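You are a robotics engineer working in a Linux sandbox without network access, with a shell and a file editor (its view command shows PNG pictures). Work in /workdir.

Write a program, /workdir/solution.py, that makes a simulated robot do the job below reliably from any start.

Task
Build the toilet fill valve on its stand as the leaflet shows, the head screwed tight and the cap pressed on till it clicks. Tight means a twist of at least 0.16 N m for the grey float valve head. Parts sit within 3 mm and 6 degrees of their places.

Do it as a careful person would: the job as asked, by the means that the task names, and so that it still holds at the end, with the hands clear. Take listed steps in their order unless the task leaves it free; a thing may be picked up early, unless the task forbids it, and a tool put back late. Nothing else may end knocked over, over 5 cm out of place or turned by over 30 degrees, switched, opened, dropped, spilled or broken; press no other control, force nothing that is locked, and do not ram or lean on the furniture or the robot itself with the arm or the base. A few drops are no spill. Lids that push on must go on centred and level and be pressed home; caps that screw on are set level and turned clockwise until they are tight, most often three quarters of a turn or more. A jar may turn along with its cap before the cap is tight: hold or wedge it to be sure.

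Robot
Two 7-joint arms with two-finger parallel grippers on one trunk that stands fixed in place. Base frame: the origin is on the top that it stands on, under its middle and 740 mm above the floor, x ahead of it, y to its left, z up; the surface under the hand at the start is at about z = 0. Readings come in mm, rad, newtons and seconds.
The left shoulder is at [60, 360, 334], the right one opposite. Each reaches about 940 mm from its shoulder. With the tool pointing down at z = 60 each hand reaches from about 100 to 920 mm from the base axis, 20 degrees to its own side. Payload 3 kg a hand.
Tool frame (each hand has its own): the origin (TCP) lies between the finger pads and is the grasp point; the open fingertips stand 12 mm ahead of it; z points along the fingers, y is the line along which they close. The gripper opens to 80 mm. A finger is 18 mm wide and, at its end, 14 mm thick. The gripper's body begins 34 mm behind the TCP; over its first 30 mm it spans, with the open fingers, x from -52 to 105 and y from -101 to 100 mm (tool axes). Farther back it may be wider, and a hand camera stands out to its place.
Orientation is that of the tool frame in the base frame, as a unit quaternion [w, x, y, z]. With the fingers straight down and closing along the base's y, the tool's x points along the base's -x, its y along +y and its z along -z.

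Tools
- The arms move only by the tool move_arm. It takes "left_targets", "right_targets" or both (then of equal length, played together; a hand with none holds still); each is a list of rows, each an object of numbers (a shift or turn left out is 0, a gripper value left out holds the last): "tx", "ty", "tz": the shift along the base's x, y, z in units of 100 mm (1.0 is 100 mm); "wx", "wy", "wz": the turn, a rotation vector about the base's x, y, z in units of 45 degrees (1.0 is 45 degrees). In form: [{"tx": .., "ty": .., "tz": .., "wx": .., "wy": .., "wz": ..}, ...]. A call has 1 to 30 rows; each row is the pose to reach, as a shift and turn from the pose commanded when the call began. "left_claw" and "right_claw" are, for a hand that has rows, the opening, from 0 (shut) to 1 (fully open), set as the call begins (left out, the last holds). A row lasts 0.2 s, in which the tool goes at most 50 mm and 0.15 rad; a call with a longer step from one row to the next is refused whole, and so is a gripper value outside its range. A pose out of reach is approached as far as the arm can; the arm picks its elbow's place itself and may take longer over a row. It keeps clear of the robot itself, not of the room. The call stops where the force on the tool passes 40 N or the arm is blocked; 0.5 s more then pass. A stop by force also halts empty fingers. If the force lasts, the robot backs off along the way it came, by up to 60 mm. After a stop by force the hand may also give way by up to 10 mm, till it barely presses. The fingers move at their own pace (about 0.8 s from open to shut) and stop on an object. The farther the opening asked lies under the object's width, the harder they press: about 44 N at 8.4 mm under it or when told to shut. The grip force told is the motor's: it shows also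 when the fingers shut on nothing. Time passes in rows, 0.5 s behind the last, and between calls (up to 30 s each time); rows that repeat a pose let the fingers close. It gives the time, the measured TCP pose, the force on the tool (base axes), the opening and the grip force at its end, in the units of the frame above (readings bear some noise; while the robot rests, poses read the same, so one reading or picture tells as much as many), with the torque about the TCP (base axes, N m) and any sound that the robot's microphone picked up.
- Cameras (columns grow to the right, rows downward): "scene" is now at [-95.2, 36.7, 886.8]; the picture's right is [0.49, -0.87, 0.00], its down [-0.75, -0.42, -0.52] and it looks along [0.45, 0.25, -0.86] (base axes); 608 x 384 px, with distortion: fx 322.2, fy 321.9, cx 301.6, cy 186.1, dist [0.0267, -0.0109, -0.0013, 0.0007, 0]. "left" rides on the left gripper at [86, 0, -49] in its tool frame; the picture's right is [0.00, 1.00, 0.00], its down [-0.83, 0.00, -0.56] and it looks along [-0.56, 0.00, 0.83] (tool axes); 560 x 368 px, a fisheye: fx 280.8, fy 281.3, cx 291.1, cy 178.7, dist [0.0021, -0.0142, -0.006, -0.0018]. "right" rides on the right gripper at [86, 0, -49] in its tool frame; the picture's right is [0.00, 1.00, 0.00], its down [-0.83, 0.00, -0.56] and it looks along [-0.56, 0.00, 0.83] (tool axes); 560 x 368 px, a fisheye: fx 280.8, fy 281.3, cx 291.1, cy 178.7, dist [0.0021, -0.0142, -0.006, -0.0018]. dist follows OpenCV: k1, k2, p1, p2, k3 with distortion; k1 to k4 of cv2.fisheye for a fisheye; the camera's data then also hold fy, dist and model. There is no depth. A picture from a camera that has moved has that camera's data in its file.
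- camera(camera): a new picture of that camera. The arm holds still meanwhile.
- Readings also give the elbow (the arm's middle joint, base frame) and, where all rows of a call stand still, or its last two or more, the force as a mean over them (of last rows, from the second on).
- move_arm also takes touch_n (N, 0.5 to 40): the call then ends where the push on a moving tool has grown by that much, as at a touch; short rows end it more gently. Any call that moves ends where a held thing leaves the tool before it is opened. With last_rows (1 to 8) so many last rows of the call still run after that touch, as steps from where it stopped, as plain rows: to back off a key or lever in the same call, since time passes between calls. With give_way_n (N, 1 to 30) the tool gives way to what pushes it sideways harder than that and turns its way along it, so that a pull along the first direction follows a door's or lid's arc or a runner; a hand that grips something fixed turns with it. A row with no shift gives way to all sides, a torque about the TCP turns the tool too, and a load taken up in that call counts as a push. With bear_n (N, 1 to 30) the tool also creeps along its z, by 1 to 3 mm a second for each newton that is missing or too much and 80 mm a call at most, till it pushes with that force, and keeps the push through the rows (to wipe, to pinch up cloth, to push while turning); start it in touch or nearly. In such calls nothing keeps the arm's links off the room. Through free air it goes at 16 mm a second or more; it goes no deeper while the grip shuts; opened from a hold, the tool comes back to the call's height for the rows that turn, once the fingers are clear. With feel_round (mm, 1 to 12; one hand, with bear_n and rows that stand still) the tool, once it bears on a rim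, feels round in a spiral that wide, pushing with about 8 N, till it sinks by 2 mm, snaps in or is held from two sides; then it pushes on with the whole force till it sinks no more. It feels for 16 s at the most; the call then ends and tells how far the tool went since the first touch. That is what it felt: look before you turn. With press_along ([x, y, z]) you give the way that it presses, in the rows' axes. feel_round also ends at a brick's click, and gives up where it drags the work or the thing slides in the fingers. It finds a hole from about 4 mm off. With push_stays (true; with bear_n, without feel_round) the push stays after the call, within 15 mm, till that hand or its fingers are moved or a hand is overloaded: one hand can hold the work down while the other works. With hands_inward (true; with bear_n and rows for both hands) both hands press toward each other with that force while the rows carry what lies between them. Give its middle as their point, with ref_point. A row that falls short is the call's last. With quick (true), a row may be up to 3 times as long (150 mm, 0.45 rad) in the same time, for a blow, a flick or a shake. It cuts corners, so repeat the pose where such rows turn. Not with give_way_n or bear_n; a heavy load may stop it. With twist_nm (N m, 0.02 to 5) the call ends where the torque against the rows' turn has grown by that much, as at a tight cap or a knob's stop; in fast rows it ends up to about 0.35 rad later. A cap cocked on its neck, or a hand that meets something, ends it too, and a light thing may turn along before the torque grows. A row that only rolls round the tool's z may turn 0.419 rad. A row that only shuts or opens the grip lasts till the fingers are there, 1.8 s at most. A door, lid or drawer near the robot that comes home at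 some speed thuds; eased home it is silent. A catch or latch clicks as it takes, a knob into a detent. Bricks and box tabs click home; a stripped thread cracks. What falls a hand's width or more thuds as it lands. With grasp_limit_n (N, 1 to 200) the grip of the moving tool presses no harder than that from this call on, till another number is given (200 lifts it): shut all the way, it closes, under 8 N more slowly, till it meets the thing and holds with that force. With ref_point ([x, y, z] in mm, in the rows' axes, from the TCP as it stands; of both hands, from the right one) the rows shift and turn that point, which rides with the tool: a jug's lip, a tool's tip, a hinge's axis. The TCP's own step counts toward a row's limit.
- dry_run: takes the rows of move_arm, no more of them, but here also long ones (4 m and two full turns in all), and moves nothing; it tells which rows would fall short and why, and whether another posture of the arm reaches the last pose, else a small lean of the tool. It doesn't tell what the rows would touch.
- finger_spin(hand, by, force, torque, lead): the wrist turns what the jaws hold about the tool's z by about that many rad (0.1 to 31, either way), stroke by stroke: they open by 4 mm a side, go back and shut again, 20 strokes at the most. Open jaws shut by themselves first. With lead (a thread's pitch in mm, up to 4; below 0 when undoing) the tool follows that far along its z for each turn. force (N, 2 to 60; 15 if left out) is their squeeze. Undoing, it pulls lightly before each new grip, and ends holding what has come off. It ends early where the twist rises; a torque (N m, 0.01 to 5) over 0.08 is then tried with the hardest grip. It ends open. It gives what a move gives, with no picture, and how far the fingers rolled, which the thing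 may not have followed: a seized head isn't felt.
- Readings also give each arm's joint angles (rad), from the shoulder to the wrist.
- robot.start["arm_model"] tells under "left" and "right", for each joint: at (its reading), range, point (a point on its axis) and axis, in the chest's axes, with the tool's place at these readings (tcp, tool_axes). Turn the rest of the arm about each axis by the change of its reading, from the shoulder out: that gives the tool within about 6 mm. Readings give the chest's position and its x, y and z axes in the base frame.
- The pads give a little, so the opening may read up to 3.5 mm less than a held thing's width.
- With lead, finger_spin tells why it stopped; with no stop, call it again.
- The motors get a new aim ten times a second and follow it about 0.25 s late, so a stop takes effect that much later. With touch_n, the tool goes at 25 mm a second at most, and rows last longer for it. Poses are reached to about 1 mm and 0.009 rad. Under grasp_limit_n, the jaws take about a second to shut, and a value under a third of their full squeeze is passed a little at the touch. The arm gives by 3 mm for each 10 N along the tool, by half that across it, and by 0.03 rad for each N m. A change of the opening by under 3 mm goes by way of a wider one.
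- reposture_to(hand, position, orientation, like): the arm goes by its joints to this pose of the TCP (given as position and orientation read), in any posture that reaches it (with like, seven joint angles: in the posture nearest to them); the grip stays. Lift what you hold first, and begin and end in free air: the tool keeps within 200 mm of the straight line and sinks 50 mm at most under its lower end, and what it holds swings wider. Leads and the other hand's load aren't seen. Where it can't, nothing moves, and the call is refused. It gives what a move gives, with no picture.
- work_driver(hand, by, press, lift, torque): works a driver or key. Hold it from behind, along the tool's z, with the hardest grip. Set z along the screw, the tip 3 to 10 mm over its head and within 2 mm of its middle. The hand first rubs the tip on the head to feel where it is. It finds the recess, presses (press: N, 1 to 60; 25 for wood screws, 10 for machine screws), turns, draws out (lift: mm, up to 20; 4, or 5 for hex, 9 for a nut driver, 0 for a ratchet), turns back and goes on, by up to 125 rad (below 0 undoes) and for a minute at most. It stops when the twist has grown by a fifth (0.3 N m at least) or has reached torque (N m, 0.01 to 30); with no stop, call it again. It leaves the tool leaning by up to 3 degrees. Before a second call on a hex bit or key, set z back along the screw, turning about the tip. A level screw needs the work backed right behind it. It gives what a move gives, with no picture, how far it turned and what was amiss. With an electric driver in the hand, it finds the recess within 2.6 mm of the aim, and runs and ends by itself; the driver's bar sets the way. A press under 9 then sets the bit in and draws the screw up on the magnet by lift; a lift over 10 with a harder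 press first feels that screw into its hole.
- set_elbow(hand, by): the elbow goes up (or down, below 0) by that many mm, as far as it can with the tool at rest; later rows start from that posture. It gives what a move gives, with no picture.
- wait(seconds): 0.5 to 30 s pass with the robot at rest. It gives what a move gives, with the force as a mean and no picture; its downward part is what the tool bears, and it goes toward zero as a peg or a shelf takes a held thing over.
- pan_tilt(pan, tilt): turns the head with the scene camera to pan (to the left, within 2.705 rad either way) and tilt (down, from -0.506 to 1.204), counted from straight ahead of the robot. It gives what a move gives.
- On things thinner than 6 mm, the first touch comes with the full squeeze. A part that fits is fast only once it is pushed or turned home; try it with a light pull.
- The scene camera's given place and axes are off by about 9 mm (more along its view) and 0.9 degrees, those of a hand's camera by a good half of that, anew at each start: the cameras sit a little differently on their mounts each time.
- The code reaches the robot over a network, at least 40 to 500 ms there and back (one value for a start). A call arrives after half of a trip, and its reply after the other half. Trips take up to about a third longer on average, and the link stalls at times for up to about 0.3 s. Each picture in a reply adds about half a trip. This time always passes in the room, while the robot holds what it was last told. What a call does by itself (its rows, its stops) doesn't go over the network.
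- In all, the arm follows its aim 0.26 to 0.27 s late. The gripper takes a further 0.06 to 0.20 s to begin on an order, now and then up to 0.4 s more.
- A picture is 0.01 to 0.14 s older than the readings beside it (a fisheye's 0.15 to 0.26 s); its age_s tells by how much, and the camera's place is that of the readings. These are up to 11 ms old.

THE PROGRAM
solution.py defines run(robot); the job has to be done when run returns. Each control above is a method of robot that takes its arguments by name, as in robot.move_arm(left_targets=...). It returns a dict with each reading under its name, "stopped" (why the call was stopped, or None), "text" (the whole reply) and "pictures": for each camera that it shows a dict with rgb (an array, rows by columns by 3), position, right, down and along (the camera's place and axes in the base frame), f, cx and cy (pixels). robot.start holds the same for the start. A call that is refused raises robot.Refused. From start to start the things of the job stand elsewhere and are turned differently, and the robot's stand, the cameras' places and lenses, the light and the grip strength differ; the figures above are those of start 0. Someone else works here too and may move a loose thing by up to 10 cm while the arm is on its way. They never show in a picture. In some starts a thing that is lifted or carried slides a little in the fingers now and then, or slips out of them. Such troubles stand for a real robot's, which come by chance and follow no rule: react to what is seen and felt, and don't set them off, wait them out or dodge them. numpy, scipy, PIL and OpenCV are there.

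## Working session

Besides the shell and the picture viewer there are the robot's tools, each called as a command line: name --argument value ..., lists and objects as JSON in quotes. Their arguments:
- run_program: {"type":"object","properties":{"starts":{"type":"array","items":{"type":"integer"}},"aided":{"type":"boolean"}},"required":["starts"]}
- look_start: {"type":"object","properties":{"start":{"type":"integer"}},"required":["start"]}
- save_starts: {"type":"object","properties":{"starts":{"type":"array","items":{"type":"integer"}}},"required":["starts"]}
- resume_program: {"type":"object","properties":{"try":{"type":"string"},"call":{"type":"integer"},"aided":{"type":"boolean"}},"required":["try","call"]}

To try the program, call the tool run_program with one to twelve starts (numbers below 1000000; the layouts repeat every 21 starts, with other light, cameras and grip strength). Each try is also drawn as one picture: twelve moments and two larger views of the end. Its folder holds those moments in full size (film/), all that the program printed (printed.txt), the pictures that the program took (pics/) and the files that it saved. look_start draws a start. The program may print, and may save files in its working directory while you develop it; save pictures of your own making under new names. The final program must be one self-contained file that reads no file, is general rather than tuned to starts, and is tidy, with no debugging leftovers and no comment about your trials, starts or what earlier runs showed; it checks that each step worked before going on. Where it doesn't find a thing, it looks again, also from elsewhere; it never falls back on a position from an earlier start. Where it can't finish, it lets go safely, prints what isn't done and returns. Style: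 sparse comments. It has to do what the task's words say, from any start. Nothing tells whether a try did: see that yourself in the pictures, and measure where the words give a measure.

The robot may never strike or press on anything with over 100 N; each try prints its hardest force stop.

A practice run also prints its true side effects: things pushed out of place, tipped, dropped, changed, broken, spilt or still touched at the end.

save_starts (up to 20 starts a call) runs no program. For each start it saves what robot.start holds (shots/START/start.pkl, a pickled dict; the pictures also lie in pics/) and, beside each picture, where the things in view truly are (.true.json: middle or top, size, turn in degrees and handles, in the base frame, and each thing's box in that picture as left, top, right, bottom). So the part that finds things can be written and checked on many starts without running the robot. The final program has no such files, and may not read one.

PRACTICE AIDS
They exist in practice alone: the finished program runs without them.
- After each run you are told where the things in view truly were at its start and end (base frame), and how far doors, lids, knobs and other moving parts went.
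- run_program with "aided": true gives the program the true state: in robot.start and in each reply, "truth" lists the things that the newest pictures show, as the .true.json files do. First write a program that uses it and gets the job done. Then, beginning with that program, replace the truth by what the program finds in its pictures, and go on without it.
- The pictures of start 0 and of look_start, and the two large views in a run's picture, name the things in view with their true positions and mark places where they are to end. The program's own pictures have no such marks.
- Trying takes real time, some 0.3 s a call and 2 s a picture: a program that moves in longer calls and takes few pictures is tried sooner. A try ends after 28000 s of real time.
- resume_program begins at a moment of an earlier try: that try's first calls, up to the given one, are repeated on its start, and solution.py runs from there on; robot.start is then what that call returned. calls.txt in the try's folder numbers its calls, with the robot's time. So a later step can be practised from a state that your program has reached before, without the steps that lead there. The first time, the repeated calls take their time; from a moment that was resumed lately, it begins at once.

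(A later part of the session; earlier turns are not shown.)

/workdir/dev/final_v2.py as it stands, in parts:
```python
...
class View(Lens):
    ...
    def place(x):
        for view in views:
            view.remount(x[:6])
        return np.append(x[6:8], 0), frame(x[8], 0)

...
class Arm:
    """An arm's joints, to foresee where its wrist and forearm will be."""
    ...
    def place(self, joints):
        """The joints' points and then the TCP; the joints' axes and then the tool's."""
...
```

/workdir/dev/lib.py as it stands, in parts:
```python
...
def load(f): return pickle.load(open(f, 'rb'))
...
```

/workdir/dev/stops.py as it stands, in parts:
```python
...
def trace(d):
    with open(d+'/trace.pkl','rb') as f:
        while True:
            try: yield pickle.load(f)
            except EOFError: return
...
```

View /workdir/runs/049_start226/film.png

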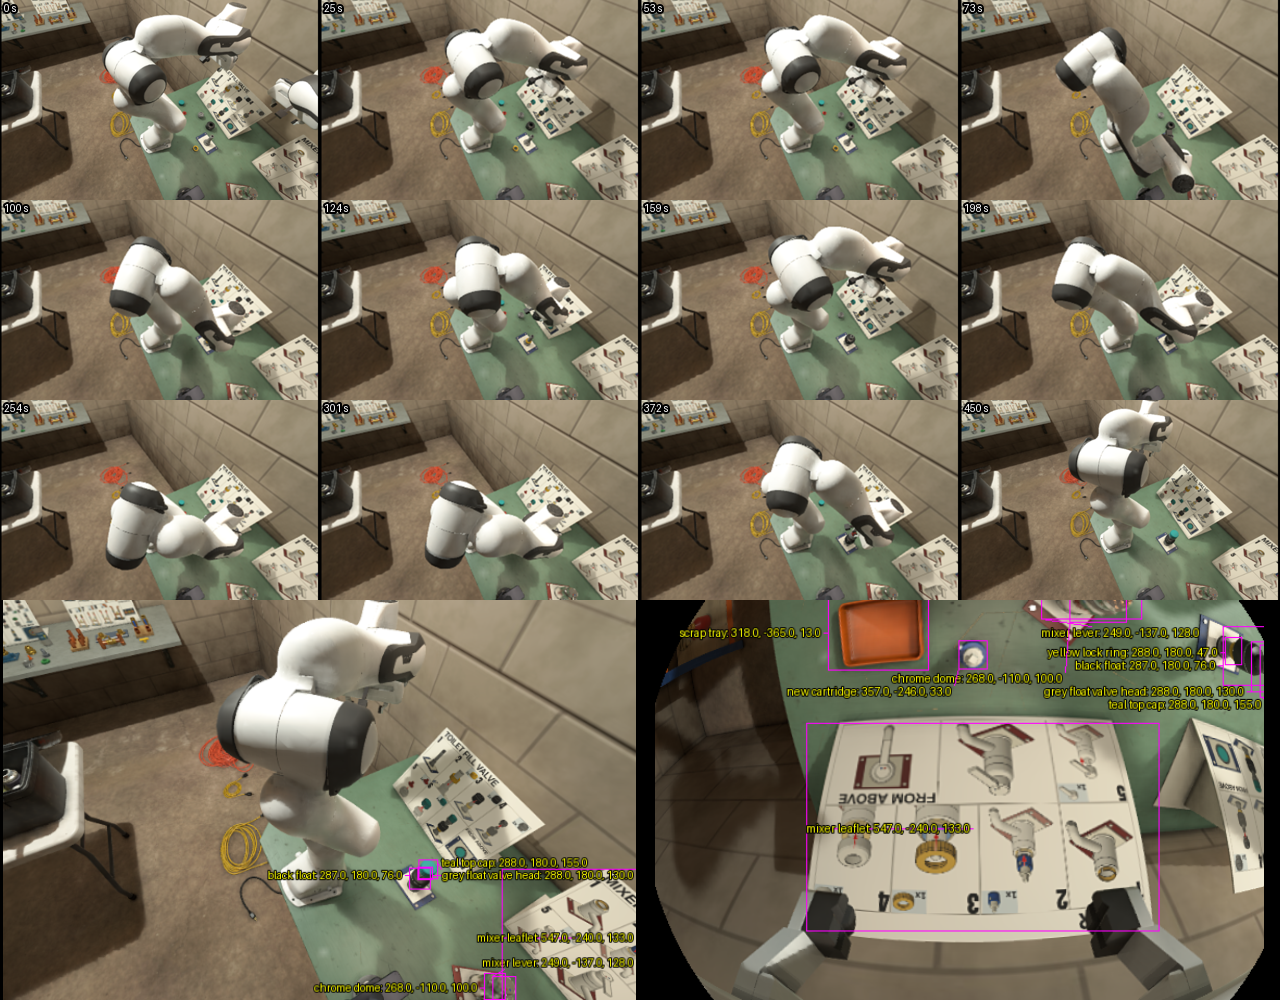

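```bash
cd /workdir; ls runs/049_start226; cat runs/049_start226/printed.txt; sed -n 1,90p runs/049_start226/calls.txt | tr '\n' ';'; echo; ls runs/049_start226/pics/*.png | xargs -n1 basename | tr '\n' ' '; ls dev src; cat dev/dbg.py; cat dev/x_run.py; cat dev/mk.py
```

```text
calls.txt
film
film.png
pics
printed.txt
solution.py
Trouble: the left arm stopped on its way (stopped in row 6 (left hand): the arm was blocked (arm near the robot's body); the commanded pose is now the measured one).
The fill valve is built.
1 0.8 s move_arm;2 0.9 s dry_run;3 4.0 s move_arm;4 5.6 s move_arm;5 5.7 s camera;6 9.6 s move_arm;7 11.4 s move_arm;8 11.5 s camera;9 14.7 s move_arm;10 14.8 s camera;11 18.3 s move_arm;12 18.4 s camera;13 21.7 s move_arm;14 21.8 s camera;15 23.0 s move_arm;16 25.4 s move_arm;17 26.3 s set_elbow;18 26.4 s camera;19 28.6 s dry_run;20 33.1 s move_arm;21 33.2 s dry_run;22 35.2 s move_arm;23 36.8 s move_arm;24 38.6 s move_arm;25 40.0 s move_arm;26 40.1 s dry_run;27 45.6 s move_arm;28 46.4 s move_arm;29 47.8 s move_arm;30 48.9 s move_arm;31 49.7 s move_arm;32 49.8 s dry_run;33 50.6 s move_arm;34 53.2 s move_arm;35 54.2 s set_elbow;36 54.4 s camera;37 56.7 s dry_run;38 61.1 s move_arm;39 61.2 s dry_run;40 63.1 s move_arm;41 63.2 s camera;42 64.2 s move_arm;43 65.6 s move_arm;44 67.0 s move_arm;45 68.6 s move_arm;46 69.7 s move_arm;47 69.7 s camera;48 70.7 s move_arm;49 73.4 s move_arm;50 73.5 s dry_run;51 77.2 s move_arm;52 77.3 s dry_run;53 78.1 s move_arm;54 78.2 s camera;55 79.2 s move_arm;56 81.2 s move_arm;57 82.1 s move_arm;58 82.9 s move_arm;59 83.7 s move_arm;60 84.5 s move_arm;61 87.4 s move_arm;62 89.4 s move_arm;63 91.0 s move_arm;64 92.1 s move_arm;65 94.9 s move_arm;66 95.0 s camera;67 100.4 s move_arm;68 100.5 s camera;69 101.6 s move_arm;70 106.0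 s move_arm;71 107.4 s set_elbow;72 107.5 s camera;73 110.0 s dry_run;74 111.8 s move_arm;75 112.0 s dry_run;76 113.8 s move_arm;77 113.9 s camera;78 114.9 s move_arm;79 116.3 s move_arm;80 117.8 s move_arm;81 119.4 s move_arm;82 120.4 s move_arm;83 120.5 s camera;84 121.5 s move_arm;85 124.2 s move_arm;86 124.3 s dry_run;87 125.7 s move_arm;88 125.8 s dry_run;89 126.7 s move_arm;90 126.8 s camera;
000_left.png 000_right.png 000_scene.png 006_left.png 010_left.png 012_left.png 015_left.png 017_left.png 022_left.png 044_left.png 050_left.png 057_left.png 065_left.png 080_left.png 083_left.png 088_left.png 094_left.png 101_left.png 109_left.png 123_left.png 126_left.png 130_left.png 136_left.png 143_left.png 150_left.png 163_left.png 165_left.png 262_left.png 264_left.png 268_left.png 274_left.png 280_left.png 287_left.png 300_left.png 302_left.png 307_left.png 312_left.png 318_left.png 326_left.png 339_left.png 342_left.png dev:
ba.py
base.py
cal012.pkl
cal012b.pkl
cam.py
crop.py
dbg.py
drysum.py
ed.py
final.py
final_v1.py
final_v2.py
layouts.py
lib.py
mk.py
mont.py
ortho.py
p003.npy
prof
resume.py
src_v1
src_v2
src_v3
src_v4
src_v5
stops.py
sumrun.py
t_24.py
t_24b.py
t_38.py
t_39.py
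t_52.py
t_52b.py
t_87.py
t_87b.py
t_87c.py
t_87d.py
t_arm.py
t_bench.py
t_cal.py
t_chain.py
t_chain2.py
t_cls.py
t_cls2.py
t_det.py
t_det2.py
t_gl.py
t_gl2.py
t_hem.py
t_hyp.py
t_ik.py
t_ik2.py
t_ik3.py
t_ik5.py
t_ik6.py
t_ik7.py
t_ik8.py
t_inside.py
t_isl.py
t_keep.py
t_ly.py
t_maps.py
t_near.py
t_near2.py
t_nr.py
t_over.py
t_pad.py
t_plan.py
t_prof.py
t_prof2.py
t_prof3.py
t_put.py
t_rcal.py
t_ring.py
t_scores.py
t_short.py
t_side.py
t_spots.py
t_stand.py
t_tint.py
x_87.py
x_87b.py
x_aim.py
x_drop.py
x_keep.py
x_lean.py
x_map.py
x_post.py
x_right.py
x_run.py
x_seal.py
x_spoil.py
x_stuck.py

src:
10_shapes.py
20_vision.py
30_hand.py
40_bench.py
50_job.py
import pickle, time
np.set_printoptions(suppress=True, precision=2, linewidth=200)
_state = {'n': 0, 't': 0, 'truth': None}
def log(*a):
    print(f"[{_state['t']:.0f}s p{_state['n']}]", *[round(float(x), 2) if isinstance(x, (float, np.floating)) else (' / '.join(l for l in x.split('\n') if not l.startswith(('left_', 'right_', 'time', 'chest', 'head'))) if isinstance(x, str) else x) for x in a])
_note = Hand.note
def _note2(self, reply):
    _state['t'] = reply['time']; self.text = reply['text']; self.force = np.array(reply[self.side + '_wrist_force']); _note(self, reply)
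    for l in reply['text'].split('\n'):
        if 'heard' in l: log('SOUND', l)
Hand.note = _note2
def _look(self):
    r = self.robot.camera(camera=self.side); picture = r['pictures'][self.side]
    _state['n'] += 1; _state['truth'] = r.get('truth')
    view = View(picture, self.tcp, self.axes, self.gap, self.mount, self.white); self.white = view.white
    pickle.dump({'pic': picture, 'p': self.tcp, 'R': self.axes, 'gap': self.gap, 'mount': self.mount, 'white': self.white, 'truth': r.get('truth')}, open(f"p{_state['n']}.pkl", 'wb'))
    return view
Hand.look = _look

def truth_of(part):
    t = _state['truth'] or []
    if isinstance(t, dict): t = t.get('things', [])
    return [(x['centre'], x['tilt']) for x in t if part.name in x['name'] and (part is not FLOAT or 'black' in x['name'])]
_elbow = Hand.raise_elbow
def _elbow2(self):
    _elbow(self); pass
Hand.raise_elbow = _elbow2

def true_hold(hand, hold):
    t = truth_of(hold.part)
    if not t: return ''
    foot, axes = hold.place(hand)
    return np.round(np.array(t[0][0]) - (foot + axes[:, 2] * hold.part.height / 2), 1), t[0][1]

_trace = []
_command = Hand.command
def _command2(self, rows, gap=None, **options):
    rec = {'side': self.side, 'q0': self.joints, 'tcp': self.tcp, 'R': self.axes, 'rows': rows, 'opt': options, 't': _state['t']}
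    try: return _command(self, rows, gap, **options)
    finally:
        rec.update(q1=self.joints, tcp1=self.tcp, R1=self.axes, stopped=self.stopped, text=self.text)
        with open('trace.pkl', 'ab') as f: pickle.dump(rec, f)
Hand.command = _command2
import sys, io, contextlib, traceback
def run(robot):
    with open('log.txt', 'w', buffering=1) as f, contextlib.redirect_stdout(f):
        try: Job(robot).build()
        except Exception: print('CRASH', traceback.format_exc())
    print(' '.join(l.strip().replace('Trouble: the ', '')[:44] for l in open('log.txt') if not l.startswith('['))[-60:])
import sys,glob
src=''.join(open(f).read() for f in sorted(glob.glob('/workdir/src/*.py')))
for f in sys.argv[1:]: src+='\n'+open(f).read()
open('/workdir/solution.py','w').write(src)
```

```bash
cd /workdir && cat dev/final.py; cat dev/stops.py; cat dev/resume.py | head -60; python3 dev/mk.py dev/dbg.py dev/x_run.py; grep -n "log(" src/50_job.py | head -40
```

```text
import glob,re,ast,collections
src=''.join(open(f).read() for f in sorted(glob.glob('/workdir/src/*.py')))
src=''.join(l for l in src.splitlines(True) if '#DBG' not in l)
assert not re.search(r'\blog\(\'|truth|pickle|open\(',src)
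tree=ast.parse(src)
defs=[n.name for n in ast.walk(tree) if isinstance(n,(ast.FunctionDef,ast.ClassDef))]
defs+=[t.id for n in ast.walk(tree) if isinstance(n,ast.Assign) for t in n.targets if isinstance(t,ast.Name)]
defs+=[t.attr for n in ast.walk(tree) if isinstance(n,ast.Attribute) and isinstance(n.ctx,ast.Store) for t in [n]]
used=collections.Counter([n.id for n in ast.walk(tree) if isinstance(n,ast.Name) and isinstance(n.ctx,ast.Load)]+[n.attr for n in ast.walk(tree) if isinstance(n,ast.Attribute) and isinstance(n.ctx,ast.Load)])
print('unused:',sorted({d for d in defs if not used[d]}))
for f in ast.walk(tree):
    if isinstance(f,ast.FunctionDef):
        loads={n.id for n in ast.walk(f) if isinstance(n,ast.Name) and isinstance(n.ctx,ast.Load)}
        st={n.id for n in ast.walk(f) if isinstance(n,ast.Name) and isinstance(n.ctx,ast.Store)}|{a.arg for a in f.args.args}
        u=st-loads-{'_','self'}
        if u: print('unused in',f.name,u)
print(len(src.splitlines()),'lines; longest',max(map(len,src.splitlines())))
open('/workdir/solution.py','w').write(src)
import pickle,sys,glob,numpy as np,collections
np.set_printoptions(suppress=True,precision=2,linewidth=200)
def trace(d):
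    with open(d+'/trace.pkl','rb') as f:
        while True:
            try: yield pickle.load(f)
            except EOFError: return
if __name__=='__main__':
  for pat in sys.argv[1:]:
    for d in sorted(glob.glob('/workdir/runs/'+pat)):
        for t in trace(d):
            s=t['stopped'] or ''
            if 'passed its limit' in s or 'blocked' in s: print(d[14:],int(t['t']),t['side'],t['opt'],len(t['rows']),t['tcp'],t['tcp1'],t['q1'],s[:110])
def resumed(robot, mount, stand, mounted):
    robot.start['arm_model'] = {'left': {'point': [[60, 360, 0]]}, 'right': {'point': [[60, -360, 0]]}}
    robot.start['pictures'] = {k: robot.camera(camera=k)['pictures'][k] for k in ('left', 'right')}
    job = Job(robot)
    job.left.mount += mount; job.left.calibrated = True
    job.bench.stand = np.array(stand); job.bench.mounted = list(mounted)
    return job
67:        log('in hand', best[0] - self.values, best[1], hand.gap, true_hold(hand, self))  #DBG
78:            log('SLID', values - self.bias - self.values)  #DBG
140:            log('reposture', hand.side, hand.pose)  #DBG
165:        log('calibrate', hand.side, mount - hand.mount, stand, fit)  #DBG
180:            log('survey', *[(p.name[-4:], found[p].spot.round().tolist(), found[p].tilt, round(float(found[p].score), 2)) for p in found])  #DBG
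192:        log('near', seen.spot, seen.yaw, seen.tilt, seen.fit, seen.fill, truth_of(part))  #DBG
212:            log('examine', len(views), *[(p.tilt, round(float(p.fit), 2)) for p in places])  #DBG
234:        log('inspect', part.name, x, fit, fill, truth_of(part))  #DBG
271:        log('over', hand.side, descent[-1], hand.cramp(descent), self.bench.arm_room(hand.arm, hand.joints, descent))  #DBG
284:                log('plan', hand.side, pose, opening)  #DBG
329:        log('grip', hand.gap, hand.force, hand.tcp - pose[:3], tilts[chosen])  #DBG
374:        log('put down', hand.tcp - pose[:3], bool(hand.stopped))  #DBG
418:        log('recover', self.left.tcp, self.right.tcp)  #DBG
472:            log('touched', hold.place(hand)[0] - stem, hand.force, touched)  #DBG
475:                log('felt', hold.place(hand)[0] - stem, hand.force)  #DBG
492:        log('set on', hold.place(hand)[0] - self.bench.stem, hand.force)  #DBG
508:                log('stroke', hand.pose, hand.force, hand.torque, hand.gap)  #DBG
518:            log('twist', hand.pose, hand.force, twist)  #DBG
532:        log('pressed', hand.tcp, hand.force)  #DBG
```

run_program --starts '[226]' --aided true

```text
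start 226: the program ran to its end; ended at 469 s after 314 calls; force stops 0; side effects: none; picture: runs/050_start226/film.png
truly, at the start (base frame, mm): yellow lock ring middle [201.0, 184.0, 7.0], turned -68.0 degrees; black float middle [377.0, 259.0, 22.0], turned -91.0 degrees; red diaphragm middle [286.0, 434.0, 10.0], turned -88.0 degrees; grey float valve head middle [372.0, 356.0, 19.0], turned -94.0 degrees; teal top cap middle [311.0, 516.0, 14.0], turned -61.0 degrees; fill valve leaflet middle [552.0, 331.0, 133.0], turned -97.0 degrees; mixer lever middle [249.0, -137.0, 128.0], turned -35.0 degrees; chrome dome middle [268.0, -110.0, 100.0], turned -35.0 degrees
truly, at the end (base frame, mm): yellow lock ring middle [288.0, 180.0, 47.0], turned 13.0 degrees; black float middle [288.0, 179.0, 76.0], turned -97.0 degrees; grey float valve head middle [288.0, 180.0, 130.0], turned -131.0 degrees; teal top cap middle [288.0, 180.0, 155.0], turned -116.0 degrees; mixer lever middle [249.0, -137.0, 128.0], turned -35.0 degrees; chrome dome middle [268.0, -110.0, 100.0], turned -35.0 degrees; mixer leaflet middle [547.0, -240.0, 133.0], turned -90.0 degrees; new cartridge middle [357.0, -246.0, 33.0], turned -35.0 degrees; scrap tray middle [318.0, -365.0, 13.0], turned -90.0 degrees
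ead is no longer where it was seen. The fill valve is built.
```

```bash
cd /workdir && cp dev/final_v2.py solution.py; head -24 runs/050_start226/log.txt; sed -n 15,45p runs/050_start226/calls.txt | tr '\n' ';'; ls runs/049_start226/film; python3 - <<'E'
import json
for n in ['022','044','050']:
    d=json.load(open(f'/workdir/runs/049_start226/pics/{n}_left.json')); print(n,{k:d[k] for k in ('position','along','right')})
E
```

```text
[23s p5] calibrate left [ 4.63 -2.97 -0.5  -0.24  0.12  0.27] [288.1  179.94  -0.15] 0.72
[27s p6] survey ('ring', [201.0, 184.0], 0, 0.56) ('loat', [377.0, 258.0], 0, 0.57) ('ragm', [286.0, 433.0], 0, 0.81) (' cap', [312.0, 516.0], 0, 0.72) ('head', [372.0, 354.0], 0, 0.34)
[33s p6] over left [ 198.16  187.16   17.62 -111.4   -24.  ] 0 36.21
[33s p6] plan left [ 200.66  184.04   17.62 -111.4   -24.  ] 49
[35s p7] near [201.12 184.19] 0 0 0.57 0.87 [([201.0, 184.0, 7.0], 0)]
[42s p7] grip 32.7 [-0.9 -0.5  1.3] [-0.42 -0.79 -0.22] 0
[42s p8] in hand [-0.05 -0.87  0.96] 0.56 32.7 (array([-0. , -0.2, -0. ]), 0)
[50s p8] over left [288.91 179.59  97.   -23.31 -24.08] 0 59.81
[50s p9] in hand [-0.01 -0.67  0.41] 0.83 32.7 (array([0.7, 0.1, 0.6]), 0)
[60s p9] touched [ -0.49   0.44 113.3 ] [ 0.1  1.  -0.1] False
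[62s p9] set on [-0.41  0.16 78.8 ] [-4.1  1.3  0.3]
[74s p11] inspect lock ring [-0.23 -0.15 -0.71 -0.12  0.28] 0.75 0.81 [([288.0, 180.0, 47.0], 0)]
[80s p12] survey ('loat', [377.0, 258.0], 0, 0.64) ('ragm', [286.0, 433.0], 0, 0.77) (' cap', [312.0, 515.0], 0, 0.78) ('head', [372.0, 356.0], 0, 0.36)
[84s p12] over left [373.02 259.23  34.   -17.86   0.  ] 0 69.03
[84s p12] plan left [376.83 258.    34.   -17.86   0.  ] 69
[86s p13] near [376.12 259.2 ] 0 0 0.66 0.78 [([377.0, 259.0, 22.0], 0)]
[93s p13] grip 53.1 [ 0.8 -0.3  0.5] [0.08 0.2  0.3 ] 0
[93s p14] in hand [-0.08 -0.24 -0.1 ] 0.74 53.1 (array([ 0.8, -0.5, -0.1]), 0)
[99s p14] over left [288.11 179.94  97.   -23.31  -0.17] 11.96 61.0
[100s p15] in hand [-0.2  -0.18  0.02] 0.68 53.1 (array([ 1.5, -0.4, -0.5]), 0)
[109s p15] touched [ -0.34  -0.08 113.  ] [-0.7  1.6  0.3] False
[112s p15] set on [-0.75  0.03 62.  ] [-4.9  1.2  0. ]
[124s p17] inspect float [ 0.06 -0.7  -0.14 -0.05 -0.06] 0.54 0.62 [([288.0, 179.0, 76.0], 0)]
[130s p18] survey ('ragm', [286.0, 433.0], 0, 0.76) (' cap', [312.0, 516.0], 0, 0.76) ('head', [372.0, 356.0], 0, 0.32)
15 23.2 s move_arm;16 25.6 s move_arm;17 26.6 s set_elbow;18 26.7 s camera;19 29.0 s dry_run;20 32.8 s move_arm;21 33.0 s dry_run;22 35.1 s move_arm;23 35.2 s camera;24 36.3 s move_arm;25 37.1 s move_arm;26 38.5 s move_arm;27 40.0 s move_arm;28 41.2 s move_arm;29 42.4 s move_arm;30 42.5 s camera;31 43.5 s move_arm;32 46.1 s move_arm;33 46.4 s dry_run;34 49.6 s move_arm;35 49.7 s dry_run;36 50.5 s move_arm;37 50.6 s camera;38 51.7 s move_arm;39 53.7 s move_arm;40 54.6 s move_arm;41 55.4 s move_arm;42 56.2 s move_arm;43 57.1 s move_arm;44 59.9 s move_arm;45 61.9 s move_arm;00_0s.png
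01_25s.png
02_53s.png
03_73s.png
04_100s.png
05_124s.png
06_159s.png
07_198s.png
08_254s.png
09_301s.png
10_372s.png
11_450s.png
022 {'position': [311.1, 350.9, 401.4], 'along': [0.1598, -0.0064, -0.9871], 'right': [0.0016, 1.0, -0.0061]}
044 {'position': [312.0, 350.2, 400.8], 'along': [0.1563, -0.0014, -0.9877], 'right': [0.0044, 1.0, -0.0007]}
050 {'position': [203.9, 189.7, 146.5], 'along': [0.0528, 0.0779, -0.9955], 'right': [0.8071, -0.5904, -0.0033]}
```

```bash
cd /workdir && cat > solution.py <<'E'
def run(robot):
    print(robot.start["text"][:1200])
    robot.camera(camera="scene")
    robot.camera(camera="left")
E
```

```text
(no output)
```

resume_program --try "049_start226" --call 20

```text
start 226: the program ran to its end; ended at 33 s after 2 calls; force stops 0; side effects: none; picture: runs/051_start226/film.png
truly, at the start (base frame, mm): yellow lock ring middle [201.0, 184.0, 7.0], turned -68.0 degrees; black float middle [377.0, 259.0, 22.0], turned -91.0 degrees; red diaphragm middle [286.0, 434.0, 10.0], turned -88.0 degrees; grey float valve head middle [372.0, 356.0, 19.0], turned -94.0 degrees; teal top cap middle [311.0, 516.0, 14.0], turned -61.0 degrees; fill valve leaflet middle [552.0, 331.0, 133.0], turned -97.0 degrees; mixer lever middle [249.0, -137.0, 128.0], turned -35.0 degrees; chrome dome middle [268.0, -110.0, 100.0], turned -35.0 degrees
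truly, at the end (base frame, mm): yellow lock ring middle [201.0, 184.0, 7.0], turned -68.0 degrees; black float middle [377.0, 259.0, 22.0], turned -91.0 degrees; red diaphragm middle [286.0, 434.0, 10.0], turned -88.0 degrees; grey float valve head middle [372.0, 356.0, 19.0], turned -94.0 degrees; teal top cap middle [311.0, 516.0, 14.0], turned -61.0 degrees; chrome dome middle [268.0, -110.0, 100.0], turned -35.0 degrees; mixer lever middle [249.0, -137.0, 128.0], turned -35.0 degrees; mixer leaflet middle [547.0, -240.0, 133.0], turned -90.0 degrees; new cartridge middle [357.0, -246.0, 33.0], turned -35.0 degrees; scrap tray middle [318.0, -365.0, 13.0], turned -90.0 degrees; fill valve leaflet middle [552.0, 331.0, 133.0], turned -97.0 degrees
time: 32.8
left_position: [182.7, 156.7, 185.5]
left_orientation: [-0.125, 0.856, 0.436, 0.248]
left_wrist_force: [0.0, 0.2, -0.4]
left_wrist_torque: [0.03, 0.0, -0.01]
left_finger_gap: 48.8
left_gripper_force: 0.1
left_joint angles: [0.763, -0.621, 0.66, 3.004, -0.096, 1.002, -0.871]
left_elbow: [-68.9, 415.7, 629.3]
right_position: [378.7, -249.0, 380.4]
right_orientation: [0.0, 0.0, 1.0, 0.0]
right_wrist_force: [-0.5, -0.1, -0.7]
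right_wrist_torque: [-0.01, -0.03, -0.01]
right_finger_gap: 80.0
right_gripper_force: 0.0
right_joint angles: [0.501, -0.71, -0.14, 2.588, -0.096, 1.26, 0.424]
right_elbow: [-61.1, -440.9, 627.9]
left joints allow a turn about the tool's z of: [3.142, -3.84]
chest position: [0.2, 0.0, 334.0]
chest axes: [[1.0, 0.0, 0.0], [0.0, 1.0, 0.0], [0.0, 0.0, 1.0]]
head pan, tilt: [1.084, 0.941]
```

resume_program --try "049_start226" --call 22

```text
start 226: the program ran to its end; ended at 35 s after 2 calls; force stops 0; side effects: none; picture: runs/052_start226/film.png
truly, at the start (base frame, mm): yellow lock ring middle [201.0, 184.0, 7.0], turned -68.0 degrees; black float middle [377.0, 259.0, 22.0], turned -91.0 degrees; red diaphragm middle [286.0, 434.0, 10.0], turned -88.0 degrees; grey float valve head middle [372.0, 356.0, 19.0], turned -94.0 degrees; teal top cap middle [311.0, 516.0, 14.0], turned -61.0 degrees; fill valve leaflet middle [552.0, 331.0, 133.0], turned -97.0 degrees; mixer lever middle [249.0, -137.0, 128.0], turned -35.0 degrees; chrome dome middle [268.0, -110.0, 100.0], turned -35.0 degrees
truly, at the end (base frame, mm): yellow lock ring middle [201.0, 184.0, 7.0], turned -68.0 degrees; black float middle [377.0, 259.0, 22.0], turned -91.0 degrees; red diaphragm middle [286.0, 434.0, 10.0], turned -88.0 degrees; grey float valve head middle [372.0, 356.0, 19.0], turned -94.0 degrees; teal top cap middle [311.0, 516.0, 14.0], turned -61.0 degrees; chrome dome middle [268.0, -110.0, 100.0], turned -35.0 degrees; mixer lever middle [249.0, -137.0, 128.0], turned -35.0 degrees; mixer leaflet middle [547.0, -240.0, 133.0], turned -90.0 degrees; new cartridge middle [357.0, -246.0, 33.0], turned -35.0 degrees; scrap tray middle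 [318.0, -365.0, 13.0], turned -90.0 degrees; fill valve leaflet middle [552.0, 331.0, 133.0], turned -97.0 degrees
time: 34.9
left_position: [182.8, 156.9, 86.6]
left_orientation: [-0.128, 0.854, 0.439, 0.248]
left_wrist_force: [0.0, 0.1, -0.4]
left_wrist_torque: [0.03, 0.0, -0.01]
left_finger_gap: 48.8
left_gripper_force: 0.1
left_joint angles: [0.499, -0.126, 0.777, 2.981, -0.581, 0.691, -0.401]
left_elbow: [50.1, 301.7, 655.3]
right_position: [378.7, -249.1, 380.5]
right_orientation: [0.0, 0.0, 1.0, 0.0]
right_wrist_force: [-0.6, -0.2, -0.8]
right_wrist_torque: [0.0, -0.03, -0.01]
right_finger_gap: 80.0
right_gripper_force: 0.0
right_joint angles: [0.501, -0.71, -0.14, 2.588, -0.096, 1.26, 0.424]
right_elbow: [-61.1, -440.9, 627.9]
left joints allow a turn about the tool's z of: [3.316, -0.698]
chest position: [0.3, 0.0, 334.0]
chest axes: [[1.0, -0.0001, 0.0], [0.0001, 1.0, 0.0], [0.0, 0.0, 1.0]]
head pan, tilt: [1.084, 0.941]
stops so far: 1
stopped in row 6 (left hand): the arm was blocked (arm near the robot's body); the commanded pose is now the measured one
```

resume_program --try "049_start226" --call 23

```text
start 226: the program ran to its end; ended at 37 s after 2 calls; force stops 0; side effects: none; picture: runs/053_start226/film.png
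truly, at the start (base frame, mm): yellow lock ring middle [201.0, 184.0, 7.0], turned -68.0 degrees; black float middle [377.0, 259.0, 22.0], turned -91.0 degrees; red diaphragm middle [286.0, 434.0, 10.0], turned -88.0 degrees; grey float valve head middle [372.0, 356.0, 19.0], turned -94.0 degrees; teal top cap middle [311.0, 516.0, 14.0], turned -61.0 degrees; fill valve leaflet middle [552.0, 331.0, 133.0], turned -97.0 degrees; mixer lever middle [249.0, -137.0, 128.0], turned -35.0 degrees; chrome dome middle [268.0, -110.0, 100.0], turned -35.0 degrees
truly, at the end (base frame, mm): yellow lock ring middle [201.0, 184.0, 7.0], turned -68.0 degrees; black float middle [377.0, 259.0, 22.0], turned -91.0 degrees; red diaphragm middle [286.0, 434.0, 10.0], turned -88.0 degrees; grey float valve head middle [372.0, 356.0, 19.0], turned -94.0 degrees; teal top cap middle [311.0, 516.0, 14.0], turned -61.0 degrees; chrome dome middle [268.0, -110.0, 100.0], turned -35.0 degrees; mixer lever middle [249.0, -137.0, 128.0], turned -35.0 degrees; mixer leaflet middle [547.0, -240.0, 133.0], turned -90.0 degrees; new cartridge middle [357.0, -246.0, 33.0], turned -35.0 degrees; scrap tray middle [318.0, -365.0, 13.0], turned -90.0 degrees; fill valve leaflet middle [552.0, 331.0, 133.0], turned -97.0 degrees
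time: 36.5
left_position: [182.6, 156.9, 86.5]
left_orientation: [-0.128, 0.854, 0.439, 0.248]
left_wrist_force: [0.0, 0.1, -0.4]
left_mean force: [0.19, -0.01, -0.04]
left_wrist_torque: [-0.02, -0.02, 0.01]
left_finger_gap: 63.2
left_gripper_force: 0.0
left_joint angles: [0.499, -0.126, 0.777, 2.981, -0.583, 0.689, -0.401]
left_elbow: [48.9, 301.8, 653.3]
right_position: [378.6, -249.1, 380.4]
right_orientation: [0.0, 0.0, 1.0, 0.0]
right_wrist_force: [-0.2, -0.7, -0.2]
right_mean force: [0.0, -0.01, -0.16]
right_wrist_torque: [0.01, -0.04, -0.01]
right_finger_gap: 80.0
right_gripper_force: 0.0
right_joint angles: [0.501, -0.71, -0.14, 2.588, -0.096, 1.26, 0.424]
right_elbow: [-61.4, -440.3, 627.2]
left joints allow a turn about the tool's z of: [3.316, -0.698]
chest position: [0.2, 0.0, 334.0]
chest axes: [[1.0, 0.0, 0.0], [0.0, 1.0, 0.0], [0.0, 0.0, 1.0]]
head pan, tilt: [1.084, 0.941]
stops so far: 1
```

```bash
cd /workdir && cp dev/final_v2.py solution.py; ls -d runs/05*
```

```text
runs/050_start226
runs/051_start226
runs/052_start226
runs/053_start226
```

```bash
cd /workdir && ls runs/052_start226 runs/052_start226/pics runs/052_start226/film; python3 - <<'E'
from PIL import Image
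import glob
a=[Image.open(f).convert('RGB') for f in sorted(glob.glob('runs/052_start226/pics/*.png'))]
b=[Image.open(f).convert('RGB') for f in sorted(glob.glob('runs/052_start226/film/*.png'))][-1:]
ims=a[-2:]+b
s=Image.new('RGB',(sum(i.width for i in ims),max(i.height for i in ims)))
x=0
for i in ims: s.paste(i,(x,0)); x+=i.width
s.save('/tmp/s226.png')
E
python3 dev/stops.py '0[234]*' 2>&1 | tail -30
```

```text
runs/052_start226:
calls.txt
film
film.png
pics
printed.txt
solution.py

runs/052_start226/film:
00_28s.png
01_28s.png
02_35s.png
03_35s.png
04_35s.png
05_35s.png
06_35s.png
07_35s.png
08_35s.png
09_35s.png
10_35s.png
11_35s.png

runs/052_start226/pics:
030_scene.json
030_scene.png
031_left.json
031_left.png
Traceback (most recent call last):
  File "/workdir/dev/stops.py", line 11, in <module>
    for t in trace(d):
             ~~~~~^^^
  File "/workdir/dev/stops.py", line 4, in trace
    with open(d+'/trace.pkl','rb') as f:
         ~~~~^^^^^^^^^^^^^^^^^^^^^
FileNotFoundError: [Errno 2] No such file or directory: '/workdir/runs/020_start1/trace.pkl'
```

View /tmp/s226.png

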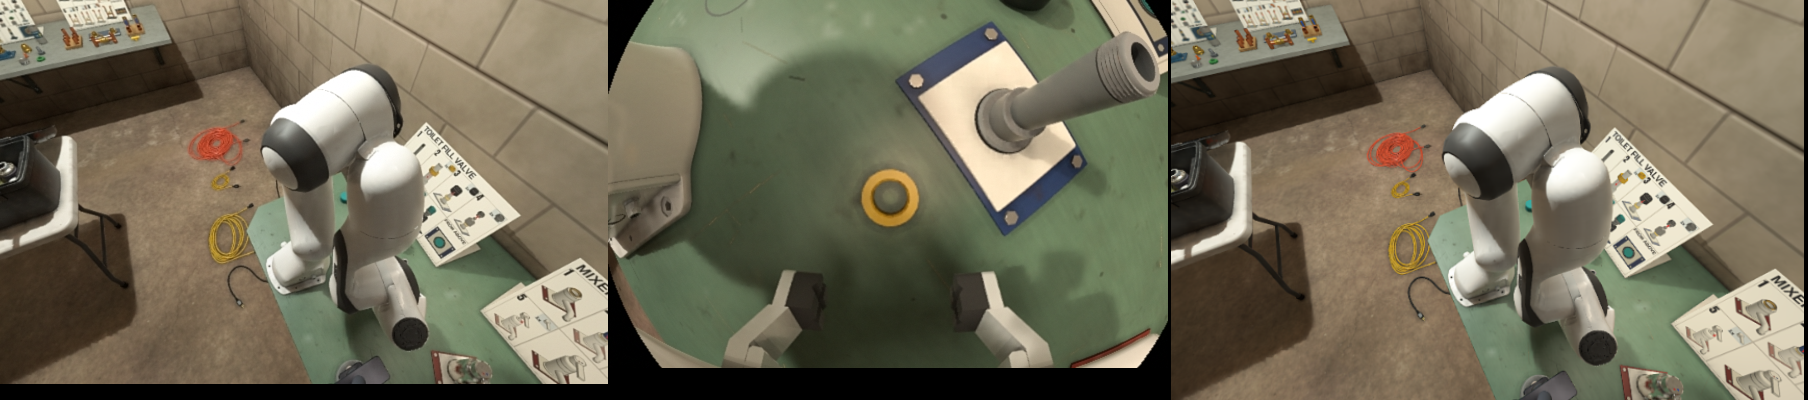

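```bash
cd /workdir && cat > dev/t_blk.py <<'E'
import sys,glob,os,pickle,numpy as np
sys.path.insert(0,'/workdir/dev'); from stops import trace
np.set_printoptions(suppress=True,precision=2,linewidth=220)
ok=[];n=0
for d in sorted(glob.glob('/workdir/runs/*')):
    if not os.path.exists(d+'/trace.pkl'): continue
    n+=1
    for t in trace(d):
        s=t['stopped'] or ''
        if 'blocked' in s or 'body' in t.get('text',''): print(d[14:],int(t['t']),t['side'],len(t['rows']),t['tcp1'],t['q1'],s[:110], [l[:140] for l in t['text'].split('\n') if 'body' in l and 'stopped' not in l])
        elif t['side']=='left': ok.append(t['q1'])
ok=np.array(ok); print(n,len(ok)); print(np.percentile(ok,[0,0.1,1,5,50,95,99,99.9,100],axis=0))
np.save('/tmp/okq.npy',ok)
st=pickle.load(open(sorted(glob.glob('/workdir/shots/*/start.pkl'))[0],'rb'))
print(st['arm_model']['left'])
E
python3 dev/t_blk.py
```

```text
028_start0 108 left 4 [384.3 322.2  43.7] [-1.42 -0.72  2.19  2.88  0.63  0.1   1.39] stopped in row 4 (left hand): the arm was blocked; the commanded pose is now the measured one []
028_start0 773 left 7 [311.5 514.1 197.9] [ 0.17 -1.05 -1.13  3.03 -1.02  0.9  -0.24]  ["left hand out of reach, approached as far as the arm can: row 2 (row 2: the arm would meet the robot's body; short by 22.0 mm and 0.0 rad)"]
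028_start10 744 left 6 [176.4  88.4 198.8] [ 1.89 -1.05 -1.13  3.03 -1.02  0.9  -0.23]  ["left hand out of reach, approached as far as the arm can: row 1 (row 1: the arm would meet the robot's body; short by 16.0 mm and 0.0 rad)"]
028_start10 895 left 5 [298.6 448.   28.9] [-1.72 -0.74  2.24  2.95  0.88  0.27  1.56] stopped in row 5 (left hand): the arm was blocked (forearm on something outside); the commanded pose is now th []
028_start10 919 left 7 [298.9 460.2 164.5] [ 0.36 -1.03 -1.24  3.03 -0.95  1.01 -1.34]  ["left hand out of reach, approached as far as the arm can: row 3 (row 3: the arm would meet the robot's body; short by 11.0 mm and 0.0 rad)"]
028_start10 969 left 1 [304.8 450.4  60.1] [ 1.14 -0.08 -1.62  3.03 -0.38  0.26  0.25]  ["left hand out of reach, approached as far as the arm can: row 1 (row 1: the arm would meet the robot's body; short by 16.0 mm and 0.0 rad)"]
028_start10 1044 left 7 [300.  448.7 200.6] [ 0.51 -1.3  -1.11  3.03 -1.08  1.35  1.02]  ["left hand out of reach, approached as far as the arm can: row 2 (row 2: the arm would meet the robot's body; short by 23.0 mm and 0.0 rad)"]
028_start13 304 left 6 [169.3  43.4  81.7] [ 0.89  0.48  0.33  2.23 -0.12  1.42  0.12] stopped in row 6 (left hand): the arm was blocked (hand on something outside); the commanded pose is now the m []
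028_start13 503 left 4 [296.  540.   28.4] [-1.72 -1.4   2.18  2.65  0.87  0.87 -1.46] stopped in row 4 (left hand): the arm was blocked (forearm on something outside); the commanded pose is now th []
028_start13 507 left 11 [297.7 539.1  30.1] [-1.72 -1.4   2.18  2.66  0.87  0.86 -1.46] stopped in row 2 (left hand): the arm was blocked (forearm on something outside); the commanded pose is now th []
028_start13 851 left 7 [318.7 359.3  77.1] [-1.09 -0.91  1.84  2.89  0.85  0.78  1.7 ] stopped in row 7 (left hand): the arm was blocked (forearm on something outside); the commanded pose is now th []
028_start13 881 left 6 [309.9 390.9 180.3] [ 0.64 -1.2  -1.23  3.03 -0.98  1.17 -1.29]  ["left hand out of reach, approached as far as the arm can: row 2 (row 2: the arm would meet the robot's body; short by 22.0 mm and 0.0 rad)"]
028_start13 910 left 4 [310.6 389.1 178.4] [ 0.64 -1.18 -1.23  3.03 -0.98  1.16 -1.3 ]  ["left hand out of reach, approached as far as the arm can: row 2 (row 2: the arm would meet the robot's body; short by 18.0 mm and 0.0 rad)"]
028_start13 1034 left 5 [238.6 366.2  38. ] [ 1.46 -0.36 -2.    3.03 -0.34  0.54 -2.5 ]  ["left hand out of reach, approached as far as the arm can: row 3 (row 3: the arm would meet the robot's body; short by 5.0 mm and 0.0 rad)"]
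028_start13 1035 left 13 [238.6 366.2  38.1] [ 1.46 -0.36 -2.    3.03 -0.34  0.54 -2.5 ]  ["left hand out of reach, approached as far as the arm can: row 3 (row 3: the arm would meet the robot's body; short by 4.0 mm and 0.0 rad)"]
029_start10 118 left 1 [285.3 323.2  56.8] [ 1.52 -0.15 -1.53  3.03 -0.47  0.44  0.31]  ["left hand out of reach, approached as far as the arm can: row 1 (row 1: the arm would meet the robot's body; short by 16.0 mm and 0.0 rad)"]
033_start38 373 left 7 [356.5 386.7  60.4] [-1.33 -0.84  2.08  2.9   1.01  0.33  1.21] stopped in row 7 (left hand): the arm was blocked (forearm on something outside); the commanded pose is now th []
039_start71 491 left 5 [253.2 358.7  33.6] [-1.05  0.16  0.89  3.03 -0.43  0.46  0.28]  ["left hand out of reach, approached as far as the arm can: row 4 (row 4: the arm would meet the robot's body; short by 3.0 mm and 0.0 rad)"]
047_start79 85 left 13 [366.2 288.8 196. ] [-0.85 -1.13  1.11  3.03  1.57  1.32 -1.93]  ["left hand out of reach, approached as far as the arm can: row 2 (row 2: the arm would meet the robot's body; short by 11.0 mm and 0.122 rad)"]
047_start80 2380 left 7 [363.8 495.3 116.8] [-1.   -0.17  0.58  3.   -0.41  0.15  1.21] stopped in row 6 (left hand): the arm was blocked (arm near the robot's body); the commanded pose is now the m []
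80 23638
[[-2.64 -1.72 -2.64  2.22 -1.95 -0.38 -3.65]
 [-2.55 -1.46 -2.33  2.3  -1.65 -0.2  -3.64]
 [-2.23 -1.38 -1.84  2.41 -1.06 -0.01 -3.12]
 [-1.66 -1.14 -0.85  2.49 -0.7   0.1  -2.38]
 [-0.12 -0.52  0.75  2.96  0.63  0.78 -0.15]
 [ 1.14  0.29  1.94  3.03  1.4   1.52  0.88]
 [ 1.57  0.64  2.24  3.04  1.73  1.69  1.83]
 [ 2.76  1.35  2.49  3.05  2.09  2.01  2.05]
 [ 2.83  1.5   2.77  3.05  2.53  2.28  2.08]]
{'at': [0.048, -0.87319, -0.4407, 2.80701, -0.36111, 1.18194, -0.10385], 'range': [[-2.86234, 2.86234], [-1.72788, 1.72788], [-2.86234, 2.86234], [0.10472, 3.03687], [-2.86234, 2.86234], [-0.57596, 3.12414], [-3.64774, 2.07694]], 'point': [[60.0, 360.0, 0.0], [60.0, 360.0, 0.0], [-181.9, 371.6, 203.0], [-132.3, 404.5, 260.2], [247.2, 473.3, 186.0], [247.2, 473.3, 186.0], [334.7, 482.5, 79.0]], 'axis': [[0.0, 0.0, -1.0], [0.0481, 0.9988, 0.0], [0.7655, -0.0368, -0.6423], [-0.2302, 0.9166, -0.3269], [-0.9204, -0.0959, 0.3791], [-0.1037, 0.9946, 0.0], [0.0001, 0.0, 1.0]], 'slides': [False, False, False, False, False, False, False], 'tcp': [334.7, 482.5, -21.0], 'tool_axes': [[-1.0, 0.0, 0.0001], [0.0, 1.0, 0.0], [-0.0001, 0.0, -1.0]]}
```

```bash
cd /workdir && cat > dev/t_blk2.py <<'E'
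import sys,glob,os,pickle,numpy as np,importlib.util
sys.path.insert(0,'/workdir/dev'); from stops import trace
import final_v2 as S
np.set_printoptions(suppress=True,precision=2,linewidth=220)
st=pickle.load(open(sorted(glob.glob('/workdir/shots/*/start.pkl'))[0],'rb'))
arm=S.Arm(st['arm_model']['left'],st['chest position'])
def feats(q):
    p,a=arm.place(np.array(q))
    sh=p[1]+np.linspace(-70,70,15)[:,None]*a[1]
    col=p[1]-np.linspace(0,250,11)[:,None]*S.UP
    wr=p[5]+np.array([(x,0) for x in np.linspace(0,80,9)])@np.array([-a[5],a[4]])
    beam=p[5]+np.array([(80,y) for y in np.linspace(0,140,8)])@np.array([-a[5],a[4]])
    d=lambda A,B: np.linalg.norm(A[:,None]-B[None],axis=2).min()
    return np.array([d(sh,wr),d(sh,beam),d(col,wr),d(col,beam),np.linalg.norm(p[5]-p[1])])
if __name__=='__main__':
    print('226',feats([0.499, -0.126, 0.777, 2.981, -0.581, 0.691, -0.401]))
    for d in sorted(glob.glob('/workdir/runs/*')):
        if not os.path.exists(d+'/trace.pkl'): continue
        for t in trace(d):
            s=t['stopped'] or ''
            if 'body' in t.get('text','') and t['side']=='left': print(d[14:],t['q1'],feats(t['q1']),'BLOCK' if s else '')
    ok=np.load('/tmp/okq.npy'); ok=np.unique(ok.round(2),axis=0); F=np.array([feats(q) for q in ok]); np.save('/tmp/okF.npy',np.c_[ok,F])
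    print(len(ok)); print(np.percentile(F,[0,0.1,0.5,1,2,5,10,50],axis=0))
    for k in range(4):
        for i in np.argsort(F[:,k])[:8]: print(k,ok[i],F[i])
E
python3 dev/t_blk2.py
```

```text
226 [145.61 123.33 196.82 183.29 230.82]
028_start0 [ 0.17 -1.05 -1.13  3.03 -1.02  0.9  -0.24] [122.88  99.79 159.2  138.11 214.76] 
028_start10 [ 1.89 -1.05 -1.13  3.03 -1.02  0.9  -0.23] [122.88  99.79 159.2  138.11 214.76] 
028_start10 [ 0.36 -1.03 -1.24  3.03 -0.95  1.01 -1.34] [120.45  97.17 161.83 141.34 213.78] 
028_start10 [ 1.14 -0.08 -1.62  3.03 -0.38  0.26  0.25] [138.54 122.63 193.33 184.9  213.77] 
028_start10 [ 0.51 -1.3  -1.11  3.03 -1.08  1.35  1.02] [120.11  96.3  155.97 134.38 214.76] 
028_start13 [ 0.64 -1.2  -1.23  3.03 -0.98  1.17 -1.29] [119.82  96.33 160.85 140.15 214.11] 
028_start13 [ 0.64 -1.18 -1.23  3.03 -0.98  1.16 -1.3 ] [119.66  96.17 160.48 139.79 213.78] 
028_start13 [ 1.46 -0.36 -2.    3.03 -0.34  0.54 -2.5 ] [138.17 118.47 192.4  187.84 213.76] 
028_start13 [ 1.46 -0.36 -2.    3.03 -0.34  0.54 -2.5 ] [138.23 118.55 192.44 187.92 213.76] 
029_start10 [ 1.52 -0.15 -1.53  3.03 -0.47  0.44  0.31] [136.59 119.25 188.29 177.62 213.77] 
039_start71 [-1.05  0.16  0.89  3.03 -0.43  0.46  0.28] [137.88 117.   187.12 182.43 215.47] 
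047_start79 [-0.85 -1.13  1.11  3.03  1.57  1.32 -1.93] [157.78 219.16 214.16 279.08 214.16] 
047_start80 [-1.   -0.17  0.58  3.   -0.41  0.15  1.21] [158.83 138.81 204.98 190.81 223.96] BLOCK
17368
[[119.83  96.25 145.95 130.81 208.28]
 [128.7  105.21 157.58 140.85 208.28]
 [135.43 113.36 172.09 151.37 211.52]
 [140.83 120.08 174.55 155.01 211.55]
 [151.45 133.02 180.83 163.35 211.55]
 [165.16 161.35 197.61 188.24 214.81]
 [169.27 190.81 211.55 217.01 214.81]
 [204.05 224.86 237.66 276.25 244.18]]
0 [ 0.63 -1.2  -1.23  3.03 -0.98  1.17 -1.3 ] [119.83  96.26 161.24 140.47 214.76]
0 [ 0.64 -1.18 -1.23  3.03 -0.98  1.16 -1.3 ] [119.83  96.26 161.24 140.47 214.76]
0 [ 0.51 -1.3  -1.11  3.03 -1.08  1.35  1.02] [120.07  96.25 156.07 134.49 214.76]
0 [ 0.36 -1.03 -1.24  3.03 -0.96  1.01 -1.34] [120.57  97.2  162.36 141.75 214.76]
0 [ 1.89 -1.05 -1.13  3.03 -1.02  0.9  -0.23] [122.7   99.57 159.09 137.99 214.76]
0 [ 0.18 -1.05 -1.13  3.03 -1.02  0.9  -0.24] [122.7   99.57 159.09 137.99 214.76]
0 [ 1.35 -1.12 -1.4   3.03 -0.8   0.78 -1.07] [122.97 100.41 172.08 152.79 214.75]
0 [ 0.71 -0.91 -1.13  3.03 -0.99  0.76 -0.26] [124.61 101.92 160.7  139.84 214.76]
1 [ 0.51 -1.3  -1.11  3.03 -1.08  1.35  1.02] [120.07  96.25 156.07 134.49 214.76]
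1 [ 0.63 -1.2  -1.23  3.03 -0.98  1.17 -1.3 ] [119.83  96.26 161.24 140.47 214.76]
1 [ 0.64 -1.18 -1.23  3.03 -0.98  1.16 -1.3 ] [119.83  96.26 161.24 140.47 214.76]
1 [ 0.36 -1.03 -1.24  3.03 -0.96  1.01 -1.34] [120.57  97.2  162.36 141.75 214.76]
1 [ 0.18 -1.05 -1.13  3.03 -1.02  0.9  -0.24] [122.7   99.57 159.09 137.99 214.76]
1 [ 1.89 -1.05 -1.13  3.03 -1.02  0.9  -0.23] [122.7   99.57 159.09 137.99 214.76]
1 [ 1.35 -1.12 -1.4   3.03 -0.8   0.78 -1.07] [122.97 100.41 172.08 152.79 214.75]
1 [ 0.71 -0.91 -1.13  3.03 -0.99  0.76 -0.26] [124.61 101.92 160.7  139.84 214.76]
2 [ 0.21  0.18  0.3   3.   -1.02  0.59  0.11] [146.43 122.7  145.95 145.95 224.61]
2 [ 0.21  0.22  0.29  2.98 -1.05  0.59  0.12] [152.58 128.56 148.5  148.5  231.14]
2 [ 0.21  0.21  0.28  2.98 -1.06  0.58  0.13] [153.02 129.02 148.62 148.62 231.14]
2 [ 0.21  0.19  0.3   2.99 -1.01  0.58  0.09] [149.75 125.96 149.58 149.58 227.87]
2 [ 0.29 -0.56 -0.12  3.03 -1.15  1.21 -0.71] [152.08 129.67 152.91 130.81 214.8 ]
2 [ 0.53 -0.58 -0.35  3.02 -1.21  1.32 -0.66] [152.3  129.88 153.65 130.95 218.06]
2 [ 0.77 -0.65 -0.59  3.01 -1.28  1.46 -0.62] [143.12 120.31 154.43 131.13 221.31]
2 [ 0.2  -0.55 -0.03  3.03 -1.11  1.16 -0.73] [151.45 129.04 154.69 132.88 214.8 ]
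3 [ 0.29 -0.56 -0.12  3.03 -1.15  1.21 -0.71] [152.08 129.67 152.91 130.81 214.8 ]
3 [ 0.53 -0.58 -0.35  3.02 -1.21  1.32 -0.66] [152.3  129.88 153.65 130.95 218.06]
3 [ 0.77 -0.65 -0.59  3.01 -1.28  1.46 -0.62] [143.12 120.31 154.43 131.13 221.31]
3 [ 0.2  -0.55 -0.03  3.03 -1.11  1.16 -0.73] [151.45 129.04 154.69 132.88 214.8 ]
3 [ 0.18 -0.55 -0.    3.03 -1.11  1.16 -0.73] [150.6  128.1  154.69 132.89 214.8 ]
3 [ 0.2  -0.56 -0.01  3.03 -1.1   1.16 -0.73] [151.24 128.83 155.15 133.42 214.8 ]
3 [ 0.55 -0.58 -0.38  3.01 -1.21  1.33 -0.65] [154.72 132.13 156.81 133.92 221.32]
3 [ 0.14 -0.55  0.04  3.03 -1.09  1.13 -0.74] [149.73 127.2  155.62 133.97 214.8 ]
```

```bash
cd /workdir && cat > /tmp/p1.py <<'E'
import numpy as np
from scipy.spatial.transform import Rotation
def show(r):
    print(r["left_position"], r["left_joint angles"], r["left_wrist_force"], r["stopped"], [l[:150] for l in r["text"].split("\n") if "body" in l or "short" in l])
def run(robot):
    s = robot.start
    r = robot.wait(seconds=0.5)
    along = Rotation.from_quat(np.roll(r["left_orientation"], -1)).as_matrix()[:, 2]
    for i in range(11):
        show(robot.move_arm(left_targets=[{"tz": -0.103}]))
    for i in range(6):
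        show(robot.move_arm(left_targets=[dict(zip(("tx", "ty", "tz"), (along * 0.08).tolist()))]))
E
cp /tmp/p1.py solution.py
```

```text
(no output)
```

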